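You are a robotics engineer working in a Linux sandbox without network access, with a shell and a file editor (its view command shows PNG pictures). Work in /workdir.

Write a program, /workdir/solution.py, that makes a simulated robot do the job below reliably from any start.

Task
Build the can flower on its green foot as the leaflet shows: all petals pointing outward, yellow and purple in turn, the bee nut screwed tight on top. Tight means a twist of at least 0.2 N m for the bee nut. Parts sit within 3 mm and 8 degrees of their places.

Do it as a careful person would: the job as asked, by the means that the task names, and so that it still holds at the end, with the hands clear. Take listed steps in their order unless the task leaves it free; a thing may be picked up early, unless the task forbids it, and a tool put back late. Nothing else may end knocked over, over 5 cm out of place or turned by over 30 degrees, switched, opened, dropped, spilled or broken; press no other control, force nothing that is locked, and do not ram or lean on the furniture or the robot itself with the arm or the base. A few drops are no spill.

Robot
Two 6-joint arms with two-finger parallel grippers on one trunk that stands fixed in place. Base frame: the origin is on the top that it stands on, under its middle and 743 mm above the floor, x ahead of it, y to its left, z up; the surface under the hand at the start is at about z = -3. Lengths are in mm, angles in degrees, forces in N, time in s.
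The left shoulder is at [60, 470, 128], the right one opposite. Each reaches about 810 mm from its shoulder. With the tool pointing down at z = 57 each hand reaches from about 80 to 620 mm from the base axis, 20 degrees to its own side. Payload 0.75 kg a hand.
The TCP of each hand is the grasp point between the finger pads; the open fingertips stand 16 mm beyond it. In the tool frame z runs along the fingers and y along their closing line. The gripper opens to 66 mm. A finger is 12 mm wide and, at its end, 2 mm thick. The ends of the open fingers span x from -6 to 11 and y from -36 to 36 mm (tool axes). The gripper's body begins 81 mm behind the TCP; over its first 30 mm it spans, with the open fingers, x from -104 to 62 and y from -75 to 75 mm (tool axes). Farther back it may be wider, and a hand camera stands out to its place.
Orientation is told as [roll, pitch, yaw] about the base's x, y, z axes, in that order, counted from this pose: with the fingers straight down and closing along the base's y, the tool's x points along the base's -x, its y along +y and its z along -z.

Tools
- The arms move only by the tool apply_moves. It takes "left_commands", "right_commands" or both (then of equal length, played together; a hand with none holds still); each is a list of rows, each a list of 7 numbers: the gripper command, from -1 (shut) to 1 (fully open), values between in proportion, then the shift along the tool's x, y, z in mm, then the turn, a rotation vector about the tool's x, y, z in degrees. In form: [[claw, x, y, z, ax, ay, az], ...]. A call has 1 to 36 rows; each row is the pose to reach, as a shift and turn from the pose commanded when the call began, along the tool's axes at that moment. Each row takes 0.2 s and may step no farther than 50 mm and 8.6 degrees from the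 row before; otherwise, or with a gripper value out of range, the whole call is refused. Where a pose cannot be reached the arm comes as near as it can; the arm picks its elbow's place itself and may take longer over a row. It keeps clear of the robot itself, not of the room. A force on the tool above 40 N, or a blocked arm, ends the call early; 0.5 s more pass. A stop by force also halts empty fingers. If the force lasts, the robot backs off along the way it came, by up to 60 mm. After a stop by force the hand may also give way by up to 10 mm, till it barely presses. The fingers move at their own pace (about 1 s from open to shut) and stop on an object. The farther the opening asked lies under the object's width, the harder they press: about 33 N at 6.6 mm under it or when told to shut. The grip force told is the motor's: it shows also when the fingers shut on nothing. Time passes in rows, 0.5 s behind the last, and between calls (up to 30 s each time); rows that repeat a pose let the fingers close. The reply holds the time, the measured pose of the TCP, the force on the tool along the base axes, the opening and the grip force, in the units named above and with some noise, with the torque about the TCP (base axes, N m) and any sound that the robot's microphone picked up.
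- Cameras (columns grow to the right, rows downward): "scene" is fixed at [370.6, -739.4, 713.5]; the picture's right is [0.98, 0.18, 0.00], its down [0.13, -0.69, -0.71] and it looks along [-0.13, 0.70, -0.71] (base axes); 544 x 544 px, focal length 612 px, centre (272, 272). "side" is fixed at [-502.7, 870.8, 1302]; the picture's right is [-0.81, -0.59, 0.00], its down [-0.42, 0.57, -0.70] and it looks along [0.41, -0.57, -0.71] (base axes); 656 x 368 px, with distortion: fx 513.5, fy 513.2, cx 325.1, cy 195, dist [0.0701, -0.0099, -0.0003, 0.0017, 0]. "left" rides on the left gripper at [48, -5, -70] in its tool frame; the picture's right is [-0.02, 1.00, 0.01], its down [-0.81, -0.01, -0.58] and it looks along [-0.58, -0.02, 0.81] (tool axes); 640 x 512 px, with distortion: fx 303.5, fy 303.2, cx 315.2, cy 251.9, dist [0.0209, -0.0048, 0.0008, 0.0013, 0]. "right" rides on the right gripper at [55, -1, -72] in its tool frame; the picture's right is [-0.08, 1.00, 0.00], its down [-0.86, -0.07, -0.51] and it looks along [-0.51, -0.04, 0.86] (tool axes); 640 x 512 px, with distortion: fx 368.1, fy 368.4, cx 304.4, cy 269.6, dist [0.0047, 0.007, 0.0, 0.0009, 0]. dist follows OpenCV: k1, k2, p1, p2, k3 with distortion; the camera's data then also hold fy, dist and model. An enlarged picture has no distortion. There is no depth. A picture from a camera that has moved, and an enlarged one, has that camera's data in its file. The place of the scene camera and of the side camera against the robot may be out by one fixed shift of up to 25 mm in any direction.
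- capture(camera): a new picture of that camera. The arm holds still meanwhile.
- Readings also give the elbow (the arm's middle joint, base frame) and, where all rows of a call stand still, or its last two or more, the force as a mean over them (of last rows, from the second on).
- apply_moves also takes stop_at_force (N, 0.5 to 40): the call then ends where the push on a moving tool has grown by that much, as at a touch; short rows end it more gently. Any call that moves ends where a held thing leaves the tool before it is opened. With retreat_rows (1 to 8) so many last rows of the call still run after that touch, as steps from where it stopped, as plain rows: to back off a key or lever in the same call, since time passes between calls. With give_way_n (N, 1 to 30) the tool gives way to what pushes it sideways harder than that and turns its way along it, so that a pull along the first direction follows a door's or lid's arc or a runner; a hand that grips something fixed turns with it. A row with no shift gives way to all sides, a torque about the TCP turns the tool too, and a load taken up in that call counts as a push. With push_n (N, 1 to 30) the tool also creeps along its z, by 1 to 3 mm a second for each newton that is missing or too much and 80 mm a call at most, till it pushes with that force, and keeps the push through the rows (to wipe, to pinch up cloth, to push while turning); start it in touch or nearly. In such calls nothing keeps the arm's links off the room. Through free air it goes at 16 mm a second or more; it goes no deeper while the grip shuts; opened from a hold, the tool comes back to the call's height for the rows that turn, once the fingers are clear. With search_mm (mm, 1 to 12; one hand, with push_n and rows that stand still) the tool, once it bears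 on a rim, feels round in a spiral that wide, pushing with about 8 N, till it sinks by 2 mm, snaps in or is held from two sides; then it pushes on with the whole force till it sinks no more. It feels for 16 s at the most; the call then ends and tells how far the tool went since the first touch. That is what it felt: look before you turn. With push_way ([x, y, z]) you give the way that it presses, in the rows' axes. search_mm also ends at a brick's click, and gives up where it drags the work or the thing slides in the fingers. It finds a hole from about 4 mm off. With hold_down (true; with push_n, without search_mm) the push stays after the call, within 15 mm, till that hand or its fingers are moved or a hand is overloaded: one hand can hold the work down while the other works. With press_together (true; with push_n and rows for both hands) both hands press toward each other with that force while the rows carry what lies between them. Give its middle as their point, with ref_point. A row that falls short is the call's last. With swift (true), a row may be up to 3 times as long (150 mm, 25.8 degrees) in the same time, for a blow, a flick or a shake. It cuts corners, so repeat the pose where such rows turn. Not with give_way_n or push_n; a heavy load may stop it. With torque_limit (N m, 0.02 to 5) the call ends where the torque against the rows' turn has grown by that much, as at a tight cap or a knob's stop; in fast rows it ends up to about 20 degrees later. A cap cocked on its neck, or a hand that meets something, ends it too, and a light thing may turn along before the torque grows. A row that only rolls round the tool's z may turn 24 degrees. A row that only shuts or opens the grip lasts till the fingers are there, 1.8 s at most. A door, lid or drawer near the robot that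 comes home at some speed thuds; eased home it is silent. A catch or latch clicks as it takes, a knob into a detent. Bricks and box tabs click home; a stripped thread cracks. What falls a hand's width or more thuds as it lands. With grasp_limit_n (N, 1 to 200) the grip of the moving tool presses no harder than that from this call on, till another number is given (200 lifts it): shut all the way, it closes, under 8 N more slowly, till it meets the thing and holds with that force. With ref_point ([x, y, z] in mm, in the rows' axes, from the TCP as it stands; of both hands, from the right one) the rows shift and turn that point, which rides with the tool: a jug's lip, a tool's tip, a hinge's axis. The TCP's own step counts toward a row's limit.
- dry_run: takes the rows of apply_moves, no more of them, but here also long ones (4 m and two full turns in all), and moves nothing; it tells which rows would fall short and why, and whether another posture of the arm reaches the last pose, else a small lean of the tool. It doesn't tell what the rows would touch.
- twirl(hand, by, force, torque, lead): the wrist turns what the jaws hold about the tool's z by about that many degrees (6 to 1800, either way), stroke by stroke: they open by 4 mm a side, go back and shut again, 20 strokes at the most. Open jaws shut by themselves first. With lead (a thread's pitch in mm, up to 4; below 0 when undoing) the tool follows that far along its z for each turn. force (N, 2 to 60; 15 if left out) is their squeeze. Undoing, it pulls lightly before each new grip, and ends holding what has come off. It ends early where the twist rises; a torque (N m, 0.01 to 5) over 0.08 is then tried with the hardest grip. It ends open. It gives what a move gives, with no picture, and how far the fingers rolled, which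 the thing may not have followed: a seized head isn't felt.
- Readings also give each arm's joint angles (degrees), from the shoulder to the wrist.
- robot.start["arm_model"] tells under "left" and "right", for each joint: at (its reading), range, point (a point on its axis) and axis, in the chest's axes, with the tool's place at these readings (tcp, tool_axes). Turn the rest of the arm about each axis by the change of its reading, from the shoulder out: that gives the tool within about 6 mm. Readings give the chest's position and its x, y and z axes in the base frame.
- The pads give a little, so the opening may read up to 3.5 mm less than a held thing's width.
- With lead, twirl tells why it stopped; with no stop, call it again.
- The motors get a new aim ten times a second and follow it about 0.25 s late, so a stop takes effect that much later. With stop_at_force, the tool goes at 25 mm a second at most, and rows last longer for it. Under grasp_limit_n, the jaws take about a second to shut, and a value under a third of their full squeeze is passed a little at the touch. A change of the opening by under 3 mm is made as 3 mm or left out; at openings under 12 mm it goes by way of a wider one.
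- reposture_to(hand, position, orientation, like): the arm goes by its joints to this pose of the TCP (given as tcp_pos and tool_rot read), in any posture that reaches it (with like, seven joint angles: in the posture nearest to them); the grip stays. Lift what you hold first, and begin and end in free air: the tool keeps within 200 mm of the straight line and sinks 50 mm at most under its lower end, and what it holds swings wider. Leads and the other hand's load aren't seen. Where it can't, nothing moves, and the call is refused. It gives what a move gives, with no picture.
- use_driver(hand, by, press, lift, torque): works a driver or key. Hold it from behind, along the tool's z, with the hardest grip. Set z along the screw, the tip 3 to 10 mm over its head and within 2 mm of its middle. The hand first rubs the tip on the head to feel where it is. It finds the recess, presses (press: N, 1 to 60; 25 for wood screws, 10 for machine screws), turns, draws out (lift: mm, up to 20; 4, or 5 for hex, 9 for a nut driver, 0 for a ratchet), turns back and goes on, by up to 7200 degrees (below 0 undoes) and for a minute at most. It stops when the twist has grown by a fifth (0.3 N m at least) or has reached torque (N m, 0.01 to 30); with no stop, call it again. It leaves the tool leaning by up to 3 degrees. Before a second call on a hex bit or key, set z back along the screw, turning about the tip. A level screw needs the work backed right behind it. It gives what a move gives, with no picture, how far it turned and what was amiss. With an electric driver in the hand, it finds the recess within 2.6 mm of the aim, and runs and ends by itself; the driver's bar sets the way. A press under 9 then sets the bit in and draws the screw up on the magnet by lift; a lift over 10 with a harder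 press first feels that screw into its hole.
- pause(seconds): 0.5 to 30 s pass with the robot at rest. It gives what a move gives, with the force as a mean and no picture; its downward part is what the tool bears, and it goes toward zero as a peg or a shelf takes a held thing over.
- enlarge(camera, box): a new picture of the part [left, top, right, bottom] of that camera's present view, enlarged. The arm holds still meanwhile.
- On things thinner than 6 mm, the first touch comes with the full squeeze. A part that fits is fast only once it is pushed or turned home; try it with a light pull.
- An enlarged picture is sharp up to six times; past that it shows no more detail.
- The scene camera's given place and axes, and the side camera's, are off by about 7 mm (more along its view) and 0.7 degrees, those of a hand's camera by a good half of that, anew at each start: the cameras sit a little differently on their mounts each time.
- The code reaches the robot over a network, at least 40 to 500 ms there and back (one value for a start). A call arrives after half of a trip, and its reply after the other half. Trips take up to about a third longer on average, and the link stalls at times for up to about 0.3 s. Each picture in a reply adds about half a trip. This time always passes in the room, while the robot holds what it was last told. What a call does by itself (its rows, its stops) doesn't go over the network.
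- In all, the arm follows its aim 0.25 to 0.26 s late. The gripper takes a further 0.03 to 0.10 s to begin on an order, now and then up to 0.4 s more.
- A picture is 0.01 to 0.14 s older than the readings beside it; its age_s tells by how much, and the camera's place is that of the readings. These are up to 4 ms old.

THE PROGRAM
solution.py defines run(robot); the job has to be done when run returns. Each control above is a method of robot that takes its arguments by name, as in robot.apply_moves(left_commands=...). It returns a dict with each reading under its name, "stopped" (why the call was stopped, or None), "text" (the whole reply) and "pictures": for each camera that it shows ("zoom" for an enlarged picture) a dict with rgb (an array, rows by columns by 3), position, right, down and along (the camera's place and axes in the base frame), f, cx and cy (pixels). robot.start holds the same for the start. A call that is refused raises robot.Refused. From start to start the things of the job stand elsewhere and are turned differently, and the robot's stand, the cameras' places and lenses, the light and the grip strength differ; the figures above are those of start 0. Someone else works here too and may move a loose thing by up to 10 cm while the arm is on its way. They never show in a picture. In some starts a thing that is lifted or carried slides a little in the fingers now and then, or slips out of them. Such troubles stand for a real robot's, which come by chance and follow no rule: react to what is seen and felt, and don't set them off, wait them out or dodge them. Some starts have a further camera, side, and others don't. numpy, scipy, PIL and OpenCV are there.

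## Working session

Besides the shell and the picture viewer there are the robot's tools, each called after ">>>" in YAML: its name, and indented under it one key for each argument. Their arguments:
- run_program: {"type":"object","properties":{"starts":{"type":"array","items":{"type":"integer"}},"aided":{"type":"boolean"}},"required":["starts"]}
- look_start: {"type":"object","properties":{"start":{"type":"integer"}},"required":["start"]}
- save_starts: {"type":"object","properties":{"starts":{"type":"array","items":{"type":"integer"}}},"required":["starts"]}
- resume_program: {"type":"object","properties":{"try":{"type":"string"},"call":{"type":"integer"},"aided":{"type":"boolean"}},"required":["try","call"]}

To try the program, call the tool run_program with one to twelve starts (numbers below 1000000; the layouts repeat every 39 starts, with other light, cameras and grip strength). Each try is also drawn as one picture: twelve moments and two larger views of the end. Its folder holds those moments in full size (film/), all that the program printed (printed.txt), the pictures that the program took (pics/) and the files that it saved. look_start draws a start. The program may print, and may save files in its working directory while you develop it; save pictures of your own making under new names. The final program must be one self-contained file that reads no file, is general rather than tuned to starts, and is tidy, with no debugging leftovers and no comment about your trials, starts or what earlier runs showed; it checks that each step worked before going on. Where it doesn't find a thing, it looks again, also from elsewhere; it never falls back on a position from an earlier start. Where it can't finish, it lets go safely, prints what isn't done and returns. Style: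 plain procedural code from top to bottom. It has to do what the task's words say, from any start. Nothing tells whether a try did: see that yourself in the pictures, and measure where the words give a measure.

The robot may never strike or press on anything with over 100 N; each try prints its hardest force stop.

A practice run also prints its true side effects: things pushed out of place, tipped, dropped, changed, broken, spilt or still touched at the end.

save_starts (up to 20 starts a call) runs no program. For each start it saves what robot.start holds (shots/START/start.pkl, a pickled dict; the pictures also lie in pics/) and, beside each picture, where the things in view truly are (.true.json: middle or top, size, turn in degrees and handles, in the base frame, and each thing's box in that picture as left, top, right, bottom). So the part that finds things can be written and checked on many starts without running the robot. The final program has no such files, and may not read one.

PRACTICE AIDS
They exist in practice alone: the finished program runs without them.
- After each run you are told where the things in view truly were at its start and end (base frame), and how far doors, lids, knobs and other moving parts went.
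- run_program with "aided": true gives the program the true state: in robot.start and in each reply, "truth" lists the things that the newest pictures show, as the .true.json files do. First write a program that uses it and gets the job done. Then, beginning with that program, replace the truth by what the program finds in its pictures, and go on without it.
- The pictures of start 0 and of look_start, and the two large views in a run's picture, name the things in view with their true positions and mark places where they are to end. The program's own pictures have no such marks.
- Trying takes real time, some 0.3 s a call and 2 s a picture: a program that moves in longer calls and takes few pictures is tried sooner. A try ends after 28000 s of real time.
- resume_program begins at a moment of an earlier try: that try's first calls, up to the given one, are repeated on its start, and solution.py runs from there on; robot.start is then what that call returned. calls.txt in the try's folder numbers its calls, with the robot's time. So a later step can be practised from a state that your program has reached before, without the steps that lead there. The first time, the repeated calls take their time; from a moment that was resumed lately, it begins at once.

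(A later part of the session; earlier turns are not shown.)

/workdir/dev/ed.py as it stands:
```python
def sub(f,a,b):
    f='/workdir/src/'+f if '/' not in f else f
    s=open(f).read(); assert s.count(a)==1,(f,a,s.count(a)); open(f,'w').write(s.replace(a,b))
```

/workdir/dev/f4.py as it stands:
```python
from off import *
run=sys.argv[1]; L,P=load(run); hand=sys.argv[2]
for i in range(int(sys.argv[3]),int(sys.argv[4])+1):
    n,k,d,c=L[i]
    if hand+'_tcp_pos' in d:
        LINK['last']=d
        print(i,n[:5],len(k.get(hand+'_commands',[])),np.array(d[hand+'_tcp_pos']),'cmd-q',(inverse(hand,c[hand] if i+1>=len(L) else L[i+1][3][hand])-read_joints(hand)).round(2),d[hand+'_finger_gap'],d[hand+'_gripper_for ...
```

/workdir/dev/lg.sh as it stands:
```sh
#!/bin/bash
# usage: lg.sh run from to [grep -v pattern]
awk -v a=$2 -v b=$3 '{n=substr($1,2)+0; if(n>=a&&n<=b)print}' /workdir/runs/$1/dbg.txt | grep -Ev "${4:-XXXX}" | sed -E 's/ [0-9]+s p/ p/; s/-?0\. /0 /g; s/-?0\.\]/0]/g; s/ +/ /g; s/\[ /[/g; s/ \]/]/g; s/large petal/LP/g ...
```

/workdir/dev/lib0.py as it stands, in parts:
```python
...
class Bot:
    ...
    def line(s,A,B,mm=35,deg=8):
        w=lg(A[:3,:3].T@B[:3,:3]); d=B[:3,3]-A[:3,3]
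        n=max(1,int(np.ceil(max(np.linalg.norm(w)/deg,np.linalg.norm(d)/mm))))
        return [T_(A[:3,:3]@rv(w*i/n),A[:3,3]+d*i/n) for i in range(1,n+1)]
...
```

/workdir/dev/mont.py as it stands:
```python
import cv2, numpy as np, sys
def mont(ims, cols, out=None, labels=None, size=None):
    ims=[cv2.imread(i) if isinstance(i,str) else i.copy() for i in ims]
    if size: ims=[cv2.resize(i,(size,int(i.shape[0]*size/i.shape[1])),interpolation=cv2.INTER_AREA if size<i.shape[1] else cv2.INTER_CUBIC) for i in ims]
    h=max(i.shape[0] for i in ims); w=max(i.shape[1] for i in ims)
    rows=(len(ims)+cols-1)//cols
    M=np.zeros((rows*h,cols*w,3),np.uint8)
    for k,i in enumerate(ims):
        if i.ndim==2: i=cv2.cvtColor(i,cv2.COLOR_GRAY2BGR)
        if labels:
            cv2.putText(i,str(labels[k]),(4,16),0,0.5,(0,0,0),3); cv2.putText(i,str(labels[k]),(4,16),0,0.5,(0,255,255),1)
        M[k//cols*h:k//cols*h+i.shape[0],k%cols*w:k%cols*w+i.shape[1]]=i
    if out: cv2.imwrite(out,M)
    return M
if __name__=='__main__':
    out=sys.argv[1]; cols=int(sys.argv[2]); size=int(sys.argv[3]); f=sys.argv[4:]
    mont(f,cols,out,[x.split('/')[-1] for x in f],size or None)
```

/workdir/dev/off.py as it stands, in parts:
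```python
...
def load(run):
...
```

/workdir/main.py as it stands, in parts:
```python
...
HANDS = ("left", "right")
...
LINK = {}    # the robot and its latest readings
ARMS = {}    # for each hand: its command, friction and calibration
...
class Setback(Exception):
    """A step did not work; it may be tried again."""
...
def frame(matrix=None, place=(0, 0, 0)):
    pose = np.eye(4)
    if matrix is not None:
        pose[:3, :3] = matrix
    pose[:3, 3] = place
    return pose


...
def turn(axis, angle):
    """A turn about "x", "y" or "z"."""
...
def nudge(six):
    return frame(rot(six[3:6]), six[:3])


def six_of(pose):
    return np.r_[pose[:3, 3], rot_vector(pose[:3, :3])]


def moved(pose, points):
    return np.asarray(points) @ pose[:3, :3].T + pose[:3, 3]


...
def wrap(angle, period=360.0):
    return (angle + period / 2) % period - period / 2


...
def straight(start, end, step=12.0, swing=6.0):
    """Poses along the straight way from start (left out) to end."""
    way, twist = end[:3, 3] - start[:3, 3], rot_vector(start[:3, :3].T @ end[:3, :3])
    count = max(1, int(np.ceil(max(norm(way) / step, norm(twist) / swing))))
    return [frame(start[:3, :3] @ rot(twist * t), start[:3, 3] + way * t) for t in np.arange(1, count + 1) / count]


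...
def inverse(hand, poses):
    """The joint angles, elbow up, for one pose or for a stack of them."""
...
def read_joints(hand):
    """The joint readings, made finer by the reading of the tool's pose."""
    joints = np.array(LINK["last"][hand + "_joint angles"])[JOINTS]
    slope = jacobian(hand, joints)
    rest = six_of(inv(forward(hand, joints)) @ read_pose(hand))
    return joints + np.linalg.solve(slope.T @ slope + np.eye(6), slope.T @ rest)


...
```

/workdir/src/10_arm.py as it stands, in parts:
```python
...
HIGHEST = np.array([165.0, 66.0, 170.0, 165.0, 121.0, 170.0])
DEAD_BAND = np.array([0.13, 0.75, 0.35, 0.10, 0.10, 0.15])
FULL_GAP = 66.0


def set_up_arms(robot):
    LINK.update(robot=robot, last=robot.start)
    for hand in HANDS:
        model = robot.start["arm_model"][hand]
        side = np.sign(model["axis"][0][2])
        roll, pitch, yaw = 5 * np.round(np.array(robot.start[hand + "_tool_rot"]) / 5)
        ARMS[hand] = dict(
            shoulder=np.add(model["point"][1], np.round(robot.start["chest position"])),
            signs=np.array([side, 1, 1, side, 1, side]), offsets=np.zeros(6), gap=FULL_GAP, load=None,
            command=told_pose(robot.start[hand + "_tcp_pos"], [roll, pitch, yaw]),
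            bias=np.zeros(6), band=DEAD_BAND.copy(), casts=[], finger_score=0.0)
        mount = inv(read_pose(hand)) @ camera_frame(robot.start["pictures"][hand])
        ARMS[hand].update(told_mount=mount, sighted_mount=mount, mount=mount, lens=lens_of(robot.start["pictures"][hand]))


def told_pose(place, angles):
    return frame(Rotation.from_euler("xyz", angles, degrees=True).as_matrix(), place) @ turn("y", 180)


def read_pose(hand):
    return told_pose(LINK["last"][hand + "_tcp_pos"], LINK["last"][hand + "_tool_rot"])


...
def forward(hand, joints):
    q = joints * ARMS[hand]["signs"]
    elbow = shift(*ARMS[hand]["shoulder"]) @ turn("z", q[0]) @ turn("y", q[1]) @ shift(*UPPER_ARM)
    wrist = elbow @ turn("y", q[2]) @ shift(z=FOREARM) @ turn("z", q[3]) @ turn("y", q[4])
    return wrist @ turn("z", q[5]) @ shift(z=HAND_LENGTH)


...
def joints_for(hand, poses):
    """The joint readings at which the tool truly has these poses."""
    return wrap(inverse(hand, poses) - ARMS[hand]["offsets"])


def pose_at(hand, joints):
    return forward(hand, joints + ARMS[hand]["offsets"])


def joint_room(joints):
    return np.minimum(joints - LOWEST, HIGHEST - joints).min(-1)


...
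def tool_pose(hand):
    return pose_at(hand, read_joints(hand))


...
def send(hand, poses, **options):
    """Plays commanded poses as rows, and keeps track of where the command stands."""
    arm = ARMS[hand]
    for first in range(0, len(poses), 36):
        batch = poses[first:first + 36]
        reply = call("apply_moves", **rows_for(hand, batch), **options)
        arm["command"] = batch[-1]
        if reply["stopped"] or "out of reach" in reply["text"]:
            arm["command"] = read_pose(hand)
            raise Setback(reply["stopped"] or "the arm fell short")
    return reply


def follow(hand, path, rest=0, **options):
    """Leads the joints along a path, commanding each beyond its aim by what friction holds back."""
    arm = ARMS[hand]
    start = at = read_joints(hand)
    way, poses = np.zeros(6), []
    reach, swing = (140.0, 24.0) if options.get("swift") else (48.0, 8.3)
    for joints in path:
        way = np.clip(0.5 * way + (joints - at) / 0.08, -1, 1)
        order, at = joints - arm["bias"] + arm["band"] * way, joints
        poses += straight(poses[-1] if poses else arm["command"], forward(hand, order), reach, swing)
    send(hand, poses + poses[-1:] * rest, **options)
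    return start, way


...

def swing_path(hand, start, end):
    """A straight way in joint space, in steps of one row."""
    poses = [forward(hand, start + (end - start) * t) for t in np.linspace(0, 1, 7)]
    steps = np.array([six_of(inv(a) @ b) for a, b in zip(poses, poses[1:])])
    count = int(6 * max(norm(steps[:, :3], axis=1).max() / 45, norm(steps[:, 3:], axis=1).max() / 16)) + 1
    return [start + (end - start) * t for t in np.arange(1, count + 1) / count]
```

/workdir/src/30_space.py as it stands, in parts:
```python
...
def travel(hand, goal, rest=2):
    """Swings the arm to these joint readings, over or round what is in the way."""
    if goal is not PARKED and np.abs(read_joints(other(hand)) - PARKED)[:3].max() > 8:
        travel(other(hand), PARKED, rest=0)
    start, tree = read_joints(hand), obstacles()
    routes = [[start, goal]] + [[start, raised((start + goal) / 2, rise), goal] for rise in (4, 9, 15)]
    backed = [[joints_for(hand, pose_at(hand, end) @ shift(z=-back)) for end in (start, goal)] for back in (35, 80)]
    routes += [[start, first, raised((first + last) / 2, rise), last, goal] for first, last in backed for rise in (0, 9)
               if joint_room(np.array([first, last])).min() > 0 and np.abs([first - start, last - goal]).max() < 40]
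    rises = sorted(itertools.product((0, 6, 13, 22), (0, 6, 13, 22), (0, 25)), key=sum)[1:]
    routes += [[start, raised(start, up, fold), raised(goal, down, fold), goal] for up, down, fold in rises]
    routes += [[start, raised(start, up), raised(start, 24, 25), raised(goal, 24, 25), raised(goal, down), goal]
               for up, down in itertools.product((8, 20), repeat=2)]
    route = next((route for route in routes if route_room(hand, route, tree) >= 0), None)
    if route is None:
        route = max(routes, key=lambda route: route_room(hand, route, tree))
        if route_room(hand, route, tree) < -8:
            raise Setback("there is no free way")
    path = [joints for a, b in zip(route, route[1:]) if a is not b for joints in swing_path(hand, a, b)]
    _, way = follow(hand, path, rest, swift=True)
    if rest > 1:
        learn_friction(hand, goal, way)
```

>>> resume_program:
  try: "017_start22"
  call: 926

```text
start 22: the program ran to its end; ended at 1201 s after 40 calls; force stops 0; side effects: cf nut is still touched; picture: runs/022_start22/film.png
truly, at the start (base frame, mm): flower foot middle [348.0, 81.0, 72.0], turned 180.0 degrees; long stem bead middle [177.0, 193.0, 9.0], turned 70.0 degrees; pair of leaves middle [431.0, 27.0, 4.0], turned -102.0 degrees; long stem bead middle [222.0, 236.0, 9.0], turned -11.0 degrees; large slotted disc middle [403.0, 206.0, 9.0], turned -129.0 degrees; spacer bead middle [320.0, 349.0, 5.0], turned -154.0 degrees; small slotted disc middle [350.0, -85.0, 9.0], turned -140.0 degrees; domed bead middle [454.0, -87.0, 4.0], turned -46.0 degrees; large petal middle [249.0, 11.0, 0.0], turned 81.0 degrees; large petal middle [340.0, -288.0, 12.0], turned -52.0 degrees; large petal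 middle [141.0, 26.0, 0.0], turned 90.0 degrees; large petal middle [139.0, -241.0, 0.0], turned -149.0 degrees; large petal middle [228.0, -287.0, 8.0], turned -164.0 degrees; large petal middle [133.0, -118.0, 0.0], turned -153.0 degrees; small petal middle [80.0, 167.0, 9.0], turned -32.0 degrees; small petal middle [529.0, 355.0, 9.0], turned -8.0 degrees
truly, at the end (base frame, mm): flower foot middle [348.0, 81.0, 72.0], turned 180.0 degrees; long stem bead middle [348.0, 80.0, 59.0], turned 80.0 degrees; pair of leaves middle [348.0, 80.0, 42.0], turned 179.0 degrees; long stem bead middle [348.0, 81.0, 26.0], turned -38.0 degrees; large slotted disc middle [348.0, 80.0, 80.0], turned 125.0 degrees; spacer bead middle [348.0, 80.0, 97.0], turned -158.0 degrees; small slotted disc middle [348.0, 80.0, 114.0], turned -134.0 degrees; domed bead middle [348.0, 80.0, 131.0], turned -27.0 degrees; large petal middle [365.0, 124.0, 90.0], turned 42.0 degrees; large petal middle [289.0, 75.0, 83.0], turned -175.0 degrees; large petal middle [322.0, 26.0, 83.0], turned -115.0 degrees; large petal middle [314.0, 129.0, 83.0], turned 125.0 degrees; large petal middle [408.0, 85.0, 83.0], turned 5.0 degrees; large petal middle [383.0, 31.0, 83.0], turned -55.0 degrees; small petal middle [380.0, 113.0, 115.0], turned 45.0 degrees; small petal middle [393.0, 69.0, 115.0], turned -14.0 degrees
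['bee'] {'calls': 40, 'pics': 11} 1726 3
```

```bash
cd /workdir && cat runs/022_start22/dbg.txt | cut -c1-420 | grep -v "^ *\(left\|right\)_\(elbow\|joint\)\|chest" ; python3 dev/mont.py view/a.png 4 400 $(ls runs/022_start22/pics/*zoom.png | sort -t/ -k4 -n | tail -11)
```

```text
[0 1076s p-1] 0.0 l az 30 lean -0 steps 1
[3 1084s p0]   look_at bee True ['0.87/1.00'] [-0.2  0.1 -0.6] [-0.2 -0.  -0. ]
[10 1092s p0]     settle True 5 [-1.2  3.  -1.9] [-0.5  0.3 -1.4]
[11 1094s p0]     settle True 0 [-0.3  0.6 -0.4] [-0.3  0.6 -0.4]
[14 1096s p1]   in_hand True ['0.85/0.59'] gap 24.1 [-0.3 -0.3 -0.5] [ 0.2 -2.4  0. ]
[14 1096s p1] 0.0 l az 30 lean 3 steps 1
[16 1100s p2]   look_at small disc True ['0.82/0.21'] [-2.1  0.4  0.2] [-0.4 -0.3 -0. ]
[18 1102s p3]   in_hand True ['0.84/0.66'] gap 24.1 [ 0.2  0.1 -0.4] [-0.5 -0.1 -0. ]
[27 1110s p3]     settle False 8 [ 1.4 -2.  -1.8] [-0.2 -0.2  0.1]
[29 1112s p4]     push [-0.2 -0.3  3.5] [6.5, -10.0, 10.6]
[29 1112s p4] 2 [-0.15 -0.26  1.53]
[31 1114s p5]     push [-0.  -0.3  5.3] [2.7, -2.5, 10.9]
[31 1114s p5] 4 [-0.02 -0.36  1.31]
[33 1115s p6]     push [ 0.3 -0.2  6.4] [4.2, -4.3, 14.3]
[33 1115s p6] 6 [ 0.3  -0.19  0.4 ]
[35 1145s p7] STOPPED twirl the arm has no room for the strokes
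[35 1145s p7] t: 1145.0
left_tcp_pos: [344.4, 78.7, 161.7]
left_tool_rot: [2.9, 0.2, 132.0]
left_ft_force: [-4.4, 6.3, 0.6]
left_ft_torque: [-0.35, -0.09, 0.02]
left_finger_gap: 24.1
left_gripper_force: 13.5
right_tcp_pos: [292.9, -505.5, 299.0]
right_tool_rot: [0.4, -10.4, -8.0]
right_ft_force: [6.7, -0.6, 3.4]
right_ft_torque: [0.06, -0.27, 0.01]
right_finger_gap: 43.5
right_gripper_force: 0.2
fingers rolled: 233.0
strokes: 5
stopped: the arm has no room for the strokes
[35 1145s p7] [-4.89  4.36 -1.19] [  52.8    25.37   66.99    2.88   87.2  -175.32]
[37 1177s p8] STOPPED twirl the arm has no room for the strokes
[37 1177s p8] t: 1176.9
left_tcp_pos: [342.4, 77.7, 162.0]
left_tool_rot: [2.4, -1.1, 160.3]
left_ft_force: [5.6, -9.4, 3.9]
left_ft_torque: [0.01, -0.07, 0.05]
left_finger_gap: 24.1
left_gripper_force: 13.7
right_tcp_pos: [292.9, -505.5, 299.0]
right_tool_rot: [0.4, -10.4, -8.0]
right_ft_force: [6.6, -1.3, 3.5]
right_ft_torque: [0.06, -0.25, 0.03]
right_finger_gap: 43.5
right_gripper_force: 0.1
fingers rolled: 3.0
strokes: 3
stopped: the arm has no room for the strokes
[37 1177s p8] [-6.88  3.53 -0.87] [  53.18   25.32   67.      2.6    87.28 -146.61]
[39 1200s p9] STOPPED twirl the arm has no room for the strokes
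[39 1200s p9] t: 1200.2
left_tcp_pos: [343.1, 79.9, 160.5]
left_tool_rot: [1.7, -0.2, 131.5]
left_ft_force: [1.3, 0.1, 0.7]
left_ft_torque: [0.13, 0.34, 0.02]
left_finger_gap: 24.1
left_gripper_force: 13.7
right_tcp_pos: [292.9, -505.5, 299.0]
right_tool_rot: [0.4, -10.4, -8.0]
right_ft_force: [6.7, -1.1, 3.7]
right_ft_torque: [0.07, -0.25, 0.01]
right_finger_gap: 43.5
right_gripper_force: 0.0
fingers rolled: 3.0
strokes: 3
stopped: the arm has no room for the strokes
[39 1200s p9] [-5.9   5.95 -2.31] [  53.32   25.33   67.25    1.72   87.4  -175.28]
```

View /workdir/view/a.png

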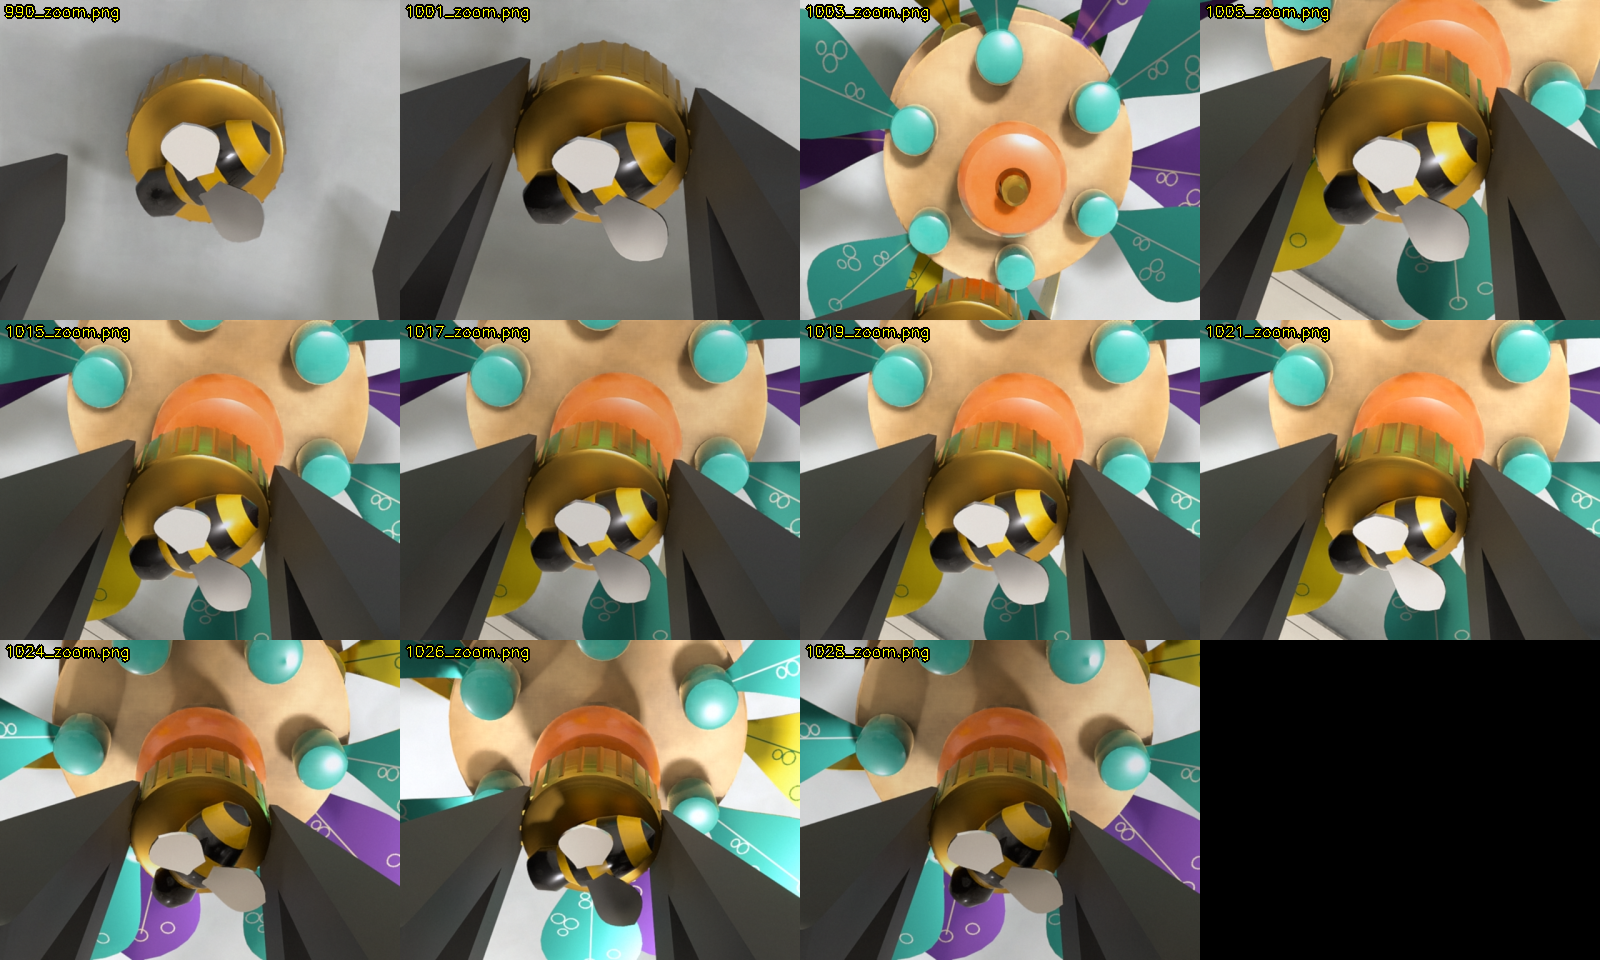

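```bash
cd /workdir
cd dev && export OMP_NUM_THREADS=1 && ./lg.sh 017_start22 563 604 && python3 f4.py 017_start22 right 574 592
```

```text
[563 p216] look_at LP T [0.82/1.00] [0 -0.9 1.1] [0.4 0.5 -0.5]
[563 p216] MOVE LP purple loose [161. -228. 10] tilt 23 5.7 r az -90 lean -35 steps 1 2
[566 p217] look_at LP T [0.79/1.00] [0.9 -0.2 -0.6] [-0.4 0.1 -0.1]
[576 p217] settle False 8 [-2.4 -5.7 -1.4] [0.7 -2.5 2.5]
[582 p217] settle False 5 [-1.2 -5. -2.8] [-3.4 -2.8 -3.3]
[585 p218] in_hand False [None, None] gap 10.1 [0 0 0] [0 0 0]
[585 p218] STEP-SETBACK the LP is not held well
[585 p218] MOVE LP purple held [162. -228. 9.] tilt 23 1.5 r az -90 lean -35 steps 1 2
[587 p219] look_at large disc False [0.79/0.18] [0 0 0] [0 0 0]
[589 p220] look_at large disc T [0.80/0.51] [1.2 -2.2 -1.7] [-0.1 0.4 -0.2]
[591 p221] in_hand False [None, None] gap 10.1 [0 0 0] [0 0 0]
[591 p221] STEP-SETBACK the LP is not seen in the hand
[591 p221] MOVE LP purple held [162. -228. 9.] tilt 23 4.4 r az -90 lean -35 steps 1 2
[593 p222] look_at large disc T [0.84/0.21] [0.2 0.8 0.2] [0.9 -1. -1.]
[595 p223] in_hand False [None, None] gap 10.4 [0 0 0] [0 0 0]
[595 p223] STEP-SETBACK the LP is not seen in the hand
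[595 p223] MOVE LP purple held [162. -228. 9.] tilt 23 6.0 r az -90 lean -35 steps 1 2
[597 p224] look_at large disc T [0.90/0.23] [0.8 0.1 0.1] [-0.3 0.5 -1.]
[599 p225] in_hand T [None, 0.92/0.45] gap 10.4 [-2.4 0.3 0] [0.6 -35.8 12.]
[599 p225] STEP-SETBACK the way is out of reach
[599 p225] MOVE LP purple held [162. -228. 9.] tilt 23 7.0 r az -78 lean 1 steps 2 
[601 p226] in_hand T [0.82/0.45] gap 10.4 [-0.8 0 -0.3] [0.1 -7. 0.6]
[603 p226] push [-2.7 -1.2 -2.4] [0.4, 9.5, 0.0]
574 apply 1 [ 158.2 -248.6   36.6] cmd-q [ 0.94  2.77  0.01  5.66 -1.56 -5.03] 19.1 0.0 [-1.5, -3.2, 0.3] [  41.  -18.  162.   78.   31. -155.]
575 apply 1 [ 157.4 -248.3   35.7] cmd-q [ 0.8   2.64 -0.06  5.71 -1.13 -5.44] 19.1 0.0 [-2.3, -2.6, -0.6] 
576 apply 1 [ 160.7 -247.6   41.7] cmd-q [ 0.96  2.36 -0.08  6.17 -1.03 -5.58] 19.1 0.1 [-1.5, 2.1, -3.3] 
577 apply 5 [ 158.9 -242.2   27.4] cmd-q [ 1.49  3.2  -0.34  6.99 -1.23 -6.11] 19.1 0.0 [-1.8, -5.1, 3.3] 
578 apply 1 [ 157.7 -241.1   27.2] cmd-q [ 1.02  3.34  0.32  6.43 -0.41 -6.29] 19.1 0.1 [1.7, 0.5, 3.0] 
579 apply 1 [ 158.1 -241.7   26.9] cmd-q [ 1.03  3.32  0.15  6.43 -0.37 -6.4 ] 19.4 0.6 [-2.8, -0.6, 3.7] 
580 apply 1 [ 157.3 -240.9   27.2] cmd-q [ 1.28  3.09  0.03  6.19 -0.57 -5.82] 19.1 0.0 [-0.9, -5.2, 4.6] 
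581 apply 1 [ 157.1 -239.    29.9] cmd-q [ 0.62  2.27  0.32  6.1  -0.52 -6.11] 19.1 0.0 [6.1, 3.6, -4.7] 
582 apply 1 [ 156.9 -240.    26.9] cmd-q [ 0.69  3.22  0.65  5.75 -0.53 -5.93] 19.4 0.4 [-0.3, 1.1, 6.1] 
583 apply 1 [ 157.1 -240.7   25.6] cmd-q [ 1.04  2.8   0.66  5.78 -0.78 -5.71] 10.1 20.1 [-1.7, 0.8, 5.2] 
584 apply 5 [ 154.3 -241.6   46.6] cmd-q [ 0.86  2.17  0.01  5.42 -1.34 -5.18] 10.1 20.2 [-2.9, 0.0, -3.0] 
586 apply 16 [285.5  78.1  87.3] cmd-q [ 0.33  0.55 -0.26 -1.87 -0.59  2.2 ] 10.1 19.9 [-3.6, -10.6, 2.1] 
588 apply 5 [282.9 130.5 115.9] cmd-q [-0.19  0.55 -0.68 -0.09 -0.68  0.38] 10.1 20.4 [-5.3, -20.0, -2.8] 
590 apply 3 [306.3 104.3  87.1] cmd-q [-1.03 -0.94 -0.3  -0.22 -0.72  0.05] 10.1 20.4 [5.1, 19.6, -1.0] 
592 apply 7 [289.6  73.9  97.9] cmd-q [ 0.09  1.17 -0.21 -1.59 -0.66  1.97] 10.4 20.2 [0.3, 1.6, 5.0] 
```

```bash
cd /workdir/dev && export OMP_NUM_THREADS=1 && grep -c STOPPED ../runs/017_start*/dbg.txt; grep -E "STOPPED|short" ../runs/017_start22/dbg.txt | cut -c1-150; cat > g1.py <<'EOF'
from off import *
run=sys.argv[1]; L,P=load(run)
B=np.array([.12,.62,.45,.22,.26,.12])
for hand in HANDS:
    rows=[]; prev=None
    def flush():
        if len(rows)<8: rows.clear(); return
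        H=np.vstack([r[0] for r in rows]); y=np.concatenate([r[1] for r in rows]); w=np.concatenate([r[2] for r in rows])
        e=np.linalg.lstsq(H[w],y[w],rcond=None)[0]; res=np.where(w,y-H@e,np.nan).reshape(-1,6); y0=np.where(w,y,np.nan).reshape(-1,6)
        print(hand,rows[0][3],rows[-1][3],len(rows),'E',e,'\n  rms before',np.sqrt(np.nanmean(y0**2,0)),'after',np.nanstd(res,0),'mean',np.nanmean(res,0)); rows.clear()
    for i,(n,k,d,c) in enumerate(L[:-1]):
        if not k or hand+'_commands' not in k: continue
        if d['stopped'] or 'out of reach' in d['text']: flush(); continue
        R=k[hand+'_commands']
        if len(R)<5 or R[-1]!=R[-2]: continue
        LINK['last']=d; q=read_joints(hand); cmd=L[i+1][3][hand]; qc=inverse(hand,cmd)
        m=3 if R[-3]==R[-1] else 2
        qp=inverse(hand,c[hand]@nudge(np.array(R[-m-1][1:]))); way=np.sign(qc-qp)
        H=np.stack([(inverse(hand,nudge(s)@cmd)-qc)*100 for s in np.eye(6)/100],1)
        rows.append((H,q-qc+B*way,np.abs(qc-qp)>.4,i))
    flush()
EOF
for r in 22 29 1; do python3 g1.py 017_start$r; done
```

```text
../runs/017_start0/dbg.txt:1
../runs/017_start1/dbg.txt:1
../runs/017_start22/dbg.txt:0
../runs/017_start29/dbg.txt:0
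left 3 867 99 E [ 0.34  3.92 -0.72  0.7   0.13 -0.14] 
  rms before [0.32 0.8  0.93 0.31 0.94 0.51] after [0.34 0.48 0.66 0.35 0.43 0.43] mean [0.   0.2  0.25 0.19 0.01 0.  ]
right 95 921 37 E [-0.7  -3.45  6.02 -0.22  0.21  0.23] 
  rms before [0.52 0.98 1.16 2.26 1.1  2.19] after [0.34 0.4  0.39 0.37 0.25 0.45] mean [-0.    0.35  0.19  0.04 -0.02  0.01]
left 3 891 70 E [-0.49  2.66  2.51  0.38  0.15 -0.19] 
  rms before [0.19 0.85 0.9  0.78 1.12 1.16] after [0.25 0.44 0.34 0.32 0.28 0.36] mean [ 0.    0.24  0.21  0.05  0.18 -0.07]
right 93 902 71 E [-1.43 -1.17  3.43 -0.16  0.3   0.25] 
  rms before [0.22 0.83 1.02 0.47 1.   0.56] after [0.33 0.46 0.41 0.34 0.26 0.38] mean [-0.    0.3   0.23  0.07  0.12 -0.03]
left 3 547 67 E [-2.11  1.66  3.19  0.21  0.8  -0.18] 
  rms before [0.43 1.   0.81 0.67 0.88 0.93] after [0.4  0.52 0.48 0.42 0.31 0.39] mean [ 0.    0.26  0.19 -0.09  0.13 -0.07]
right 103 394 10 E [-1.82  1.22 10.39  0.17  0.16 -0.08] 
  rms before [0.46 0.99 2.01 0.54 1.77 1.06] after [0.29 0.56 0.52 0.27 0.27 0.46] mean [-0.    0.59  0.28  0.01  0.   -0.01]
```

```bash
cd /workdir && cp -r src /tmp/src_v1 && mkdir -p old && cp -r src old/src_v1 && python3 - <<'EOF'
import sys,re; sys.path.insert(0,'/workdir/dev')
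from ed import sub
f='/workdir/src/10_arm.py'; s=open(f).read()
s=s.replace('''DEAD_BAND = np.array([0.13, 0.75, 0.35, 0.10, 0.10, 0.15])
FULL_GAP = 66.0
''','''FULL_GAP = 66.0

# The joints stick and slip. For each: how far friction holds it back, its shortest step, and the scatter of its stops.
DEAD_BAND = np.array([0.12, 0.68, 0.45, 0.22, 0.26, 0.12])
LEAST_STEP = np.array([0.20, 0.25, 0.40, 0.35, 0.35, 0.35])
SCATTER = np.array([0.06, 0.08, 0.12, 0.10, 0.10, 0.13])
# How much the middles and the widths of the dead bands differ from posture to posture.
WANDER = np.array([0.08, 0.30, 0.25, 0.15, 0.15, 0.10, 0.03, 0.15, 0.10, 0.05, 0.06, 0.04])
SHOULDER = np.eye(6)[1]
''')
s=s.replace('''        roll, pitch, yaw = 5 * np.round(np.array(robot.start[hand + "_tool_rot"]) / 5)
''','')
s=s.replace('''            command=told_pose(robot.start[hand + "_tcp_pos"], [roll, pitch, yaw]),
            bias=np.zeros(6), band=DEAD_BAND.copy(), casts=[], finger_score=0.0)
''','''            friction=np.zeros(12), casts=[], finger_score=0.0)
        forget_command(hand)
''')
s=s.replace('''def told_pose(place, angles):
    return frame(Rotation.from_euler("xyz", angles, degrees=True).as_matrix(), place) @ turn("y", 180)


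def read_pose(hand):
    return told_pose(LINK["last"][hand + "_tcp_pos"], LINK["last"][hand + "_tool_rot"])
''','''def forget_command(hand):
    """Takes the commanded pose, which the robot does not tell, to lie somewhere near the one that is read."""
    ARMS[hand].update(command=read_pose(hand), doubt=np.diag(np.r_[5, 5, 7, 0.6, 0.6, 0.4, WANDER] ** 2))


def read_pose(hand):
    turned = Rotation.from_euler("xyz", LINK["last"][hand + "_tool_rot"], degrees=True).as_matrix()
    return frame(turned, LINK["last"][hand + "_tcp_pos"]) @ turn("y", 180)
''')
s=s.replace('''            arm["command"] = read_pose(hand)
''','''            forget_command(hand)
''')
a=s.index('def follow(hand'); b=s.index('def swing_path')
s=s[:a]+'''def follow(hand, path, rest=1, free=True, **options):
    """Leads the joints along a path, commanding each beyond its aim by what friction holds back.

    The move is free if it is to touch nothing at its end.
    """
    arm, at = ARMS[hand], read_joints(hand)
    kept = np.r_[np.ones(6), np.full(12, np.exp(-norm(path[-1] - at) / 150))]
    arm["friction"] = arm["friction"] * kept[6:]
    arm["doubt"] = arm["doubt"] * np.outer(kept, kept) + np.diag(np.r_[np.zeros(6), WANDER] ** 2 * (1 - kept ** 2))
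    reach, swing = (140.0, 24.0) if options.get("swift") else (48.0, 8.3)
    run_length, poses = np.zeros(6), [arm["command"]]
    for joints in path:
        step, at = joints - at, joints
        run_length = np.where(step * run_length < 0, 0, run_length) + step
        order = joints - arm["friction"][:6] + (DEAD_BAND + arm["friction"][6:]) * np.clip(run_length / 0.1, -1, 1)
        poses += straight(poses[-1], forward(hand, order), reach, swing)
    send(hand, poses[1:] + poses[-1:] * rest, **options)
    if free and rest:
        scatter = np.where(np.abs(run_length) < LEAST_STEP, 10.0, SCATTER + np.minimum(0.03 * np.abs(step), 0.2))
        learn_friction(hand, read_joints(hand) - at, np.sign(run_length), scatter)


def learn_friction(hand, miss, way, scatter):
    """Learns from where the joints stopped how the command truly stands, and how the dead bands lie."""
    arm = ARMS[hand]
    orders = inverse(hand, [nudge(step) @ arm["command"] for step in np.eye(7, 6) / 100])
    slopes = np.c_[100 * wrap(orders[:6] - orders[6]).T, np.eye(6), -np.diag(way)]
    expected = slopes @ arm["doubt"] @ slopes.T + np.diag(scatter ** 2)
    gain = arm["doubt"] @ slopes.T @ inv(expected)
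    change = gain @ miss / max(1.0, np.sqrt(miss @ inv(expected) @ miss) / 8)
    arm.update(command=nudge(change[:6]) @ arm["command"], friction=arm["friction"] + change[6:],
               doubt=arm["doubt"] - gain @ expected @ gain.T)


def glide(hand, goal, step=12.0, rest=1, free=True):
    """Moves the tool in a straight line."""
    path = joints_for(hand, straight(tool_pose(hand), goal, step))
    if joint_room(path).min() < -3 or np.abs(np.diff([read_joints(hand), *path], axis=0)).max() > 45:
        raise Setback("the way is out of reach")
    follow(hand, path, rest, free)


def step_joints(hand, change, free=True):
    """Moves some joints and leaves the others stuck. Too short a step takes a run-up."""
    start = read_joints(hand)
    run_up = start - 1.3 * LEAST_STEP * np.sign(change) * (np.abs(change) < LEAST_STEP)
    count = int(np.clip(np.abs(start + change - run_up).max() / 0.45, 1, 5))
    path = [run_up] * (2 if np.any(run_up != start) else 0)
    follow(hand, path + list(np.linspace(run_up, start + change, count + 1)[1:]), free=free)


def sinking_way(hand, joints, point):
    """How a point that rides with the tool moves for one degree of the shoulder."""
    return moved(pose_at(hand, joints + SHOULDER / 2), point) - moved(pose_at(hand, joints - SHOULDER / 2), point)


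def poised(hand, goal, point, rise):
    """The tool pose from which the shoulder alone lowers a point by so much to where the goal puts it."""
    joints = joints_for(hand, goal)
    return pose_at(hand, joints + SHOULDER * rise / sinking_way(hand, joints, point)[2])


def miss_of(hand, goal, point):
    """How far a point that rides with the tool lies from where the goal puts it."""
    return moved(tool_pose(hand), point) - moved(goal, point)


def aiming_errors(hand, joints, goal, point, across):
    """The errors across the shoulder's way, in height and in turn, as shares of what will do."""
    pose, way = pose_at(hand, joints), sinking_way(hand, joints, point)
    miss = moved(pose, point) - moved(goal, point)
    return np.r_[(miss - way * miss[2] / way[2])[:2] / across, miss[2] / 2.2, six_of(inv(goal) @ pose)[3:] / 2.0]


def settle(hand, goal, point, across, tries=10):
    """Brings a point that rides with the tool to where the goal puts it, by as few joints as will do."""
    subsets = [np.array(subset) for subset in itertools.product((0, 1), repeat=6) if any(subset)]
    for attempt in range(tries):
        joints = read_joints(hand)
        errors = aiming_errors(hand, joints, goal, point, across)
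        if max(norm(errors[:2]), abs(errors[2]), norm(errors[3:])) < 1 + 0.2 * max(attempt - 4, 0):
            return
        slopes = np.stack([aiming_errors(hand, joints + step, goal, point, across) - errors for step in np.eye(6) / 10], 1) * 10
        changes = [-np.linalg.solve(slopes.T @ slopes * np.outer(subset, subset) + 0.01 * np.eye(6), errors @ slopes * subset)
                   for subset in subsets]
        costs = [norm(errors + slopes @ change) ** 2 + norm(slopes * SCATTER * subset) ** 2
                 + 0.25 * np.sum(subset * (np.abs(change) < LEAST_STEP)) for subset, change in zip(subsets, changes)]
        step_joints(hand, changes[np.argmin(costs)] * subsets[np.argmin(costs)])
    raise Setback("the arm does not settle")


def dip(hand, goal, point, free=True):
    """Lowers a point that rides with the tool to the goal's height by the shoulder. Tells how far it stays short."""
    rate = sinking_way(hand, read_joints(hand), point)[2]
    step_joints(hand, SHOULDER * -miss_of(hand, goal, point)[2] / rate, free)
    return miss_of(hand, goal, point)[2]


def set_gap(hand, gap, **options):
    """Moves the fingers, with all joints left slack in the middles of their dead bands."""
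    arm = ARMS[hand]
    slack = straight(arm["command"], forward(hand, read_joints(hand) - arm["friction"][:6]), 48.0, 8.3)
    send(hand, slack)
    arm["gap"] = float(np.clip(gap, 0, FULL_GAP))
    send(hand, slack[-1:], **options)


'''+s[b:]
open(f,'w').write(s)
sub('30_space.py','''    _, way = follow(hand, path, rest, swift=True)
    if rest > 1:
        learn_friction(hand, goal, way)
''','''    follow(hand, path, rest, swift=True)
''')
EOF
grep -n "glide\|settle\|follow(" src/*.py | grep -v "^src/10_"
```

```text
src/30_space.py:122:    follow(hand, path, rest, swift=True)
src/60_survey.py:254:        follow(hand, swing_path(hand, start, drawn_in) + swing_path(hand, drawn_in, PARKED), swift=True)
src/80_handling.py:20:    glide(hand, hover, step=8)
src/80_handling.py:21:    settle(hand, hover, FINGERTIP, across=0.8, along=2.5)
src/80_handling.py:22:    glide(hand, goal, step=5)
src/80_handling.py:23:    settle(hand, goal, FINGERTIP, across=1.0, along=0.9, tries=5)
src/80_handling.py:28:    glide(hand, shift(z=20) @ tool_pose(hand), step=6)
src/80_handling.py:39:    glide(hand, tool @ shift(z=-25), step=7, rest=0, free=False)
src/80_handling.py:49:    glide(hand, shift(z=5) @ goal, step=6)
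src/80_handling.py:50:    glide(hand, goal, step=3, free=False)
src/80_handling.py:52:        glide(hand, shift(z=-miss_of(hand, goal, FINGERTIP)[2]) @ goal, step=3, free=False)
src/80_handling.py:117:    glide(hand, above @ part["grasp"], step=5)
src/80_handling.py:118:    settle(hand, above @ part["grasp"], point, across=0.45, along=1.8)
src/80_handling.py:120:    glide(hand, goal, step=3, free=False)
src/80_handling.py:122:        glide(hand, shift(z=-2.5) @ goal, step=3, free=False)
src/80_handling.py:124:        glide(hand, shift(z=8) @ above @ part["grasp"], step=5)
src/80_handling.py:138:    glide(hand, shift(z=rise) @ seat @ part["grasp"], step=7, free=False)
src/80_handling.py:155:    glide(hand, shift(z=-0.7) @ seat @ petal["grasp"], step=3, free=False)
src/90_job.py:79:    glide(hand, tool @ shift(z=-25), step=7, rest=0, free=False)
```

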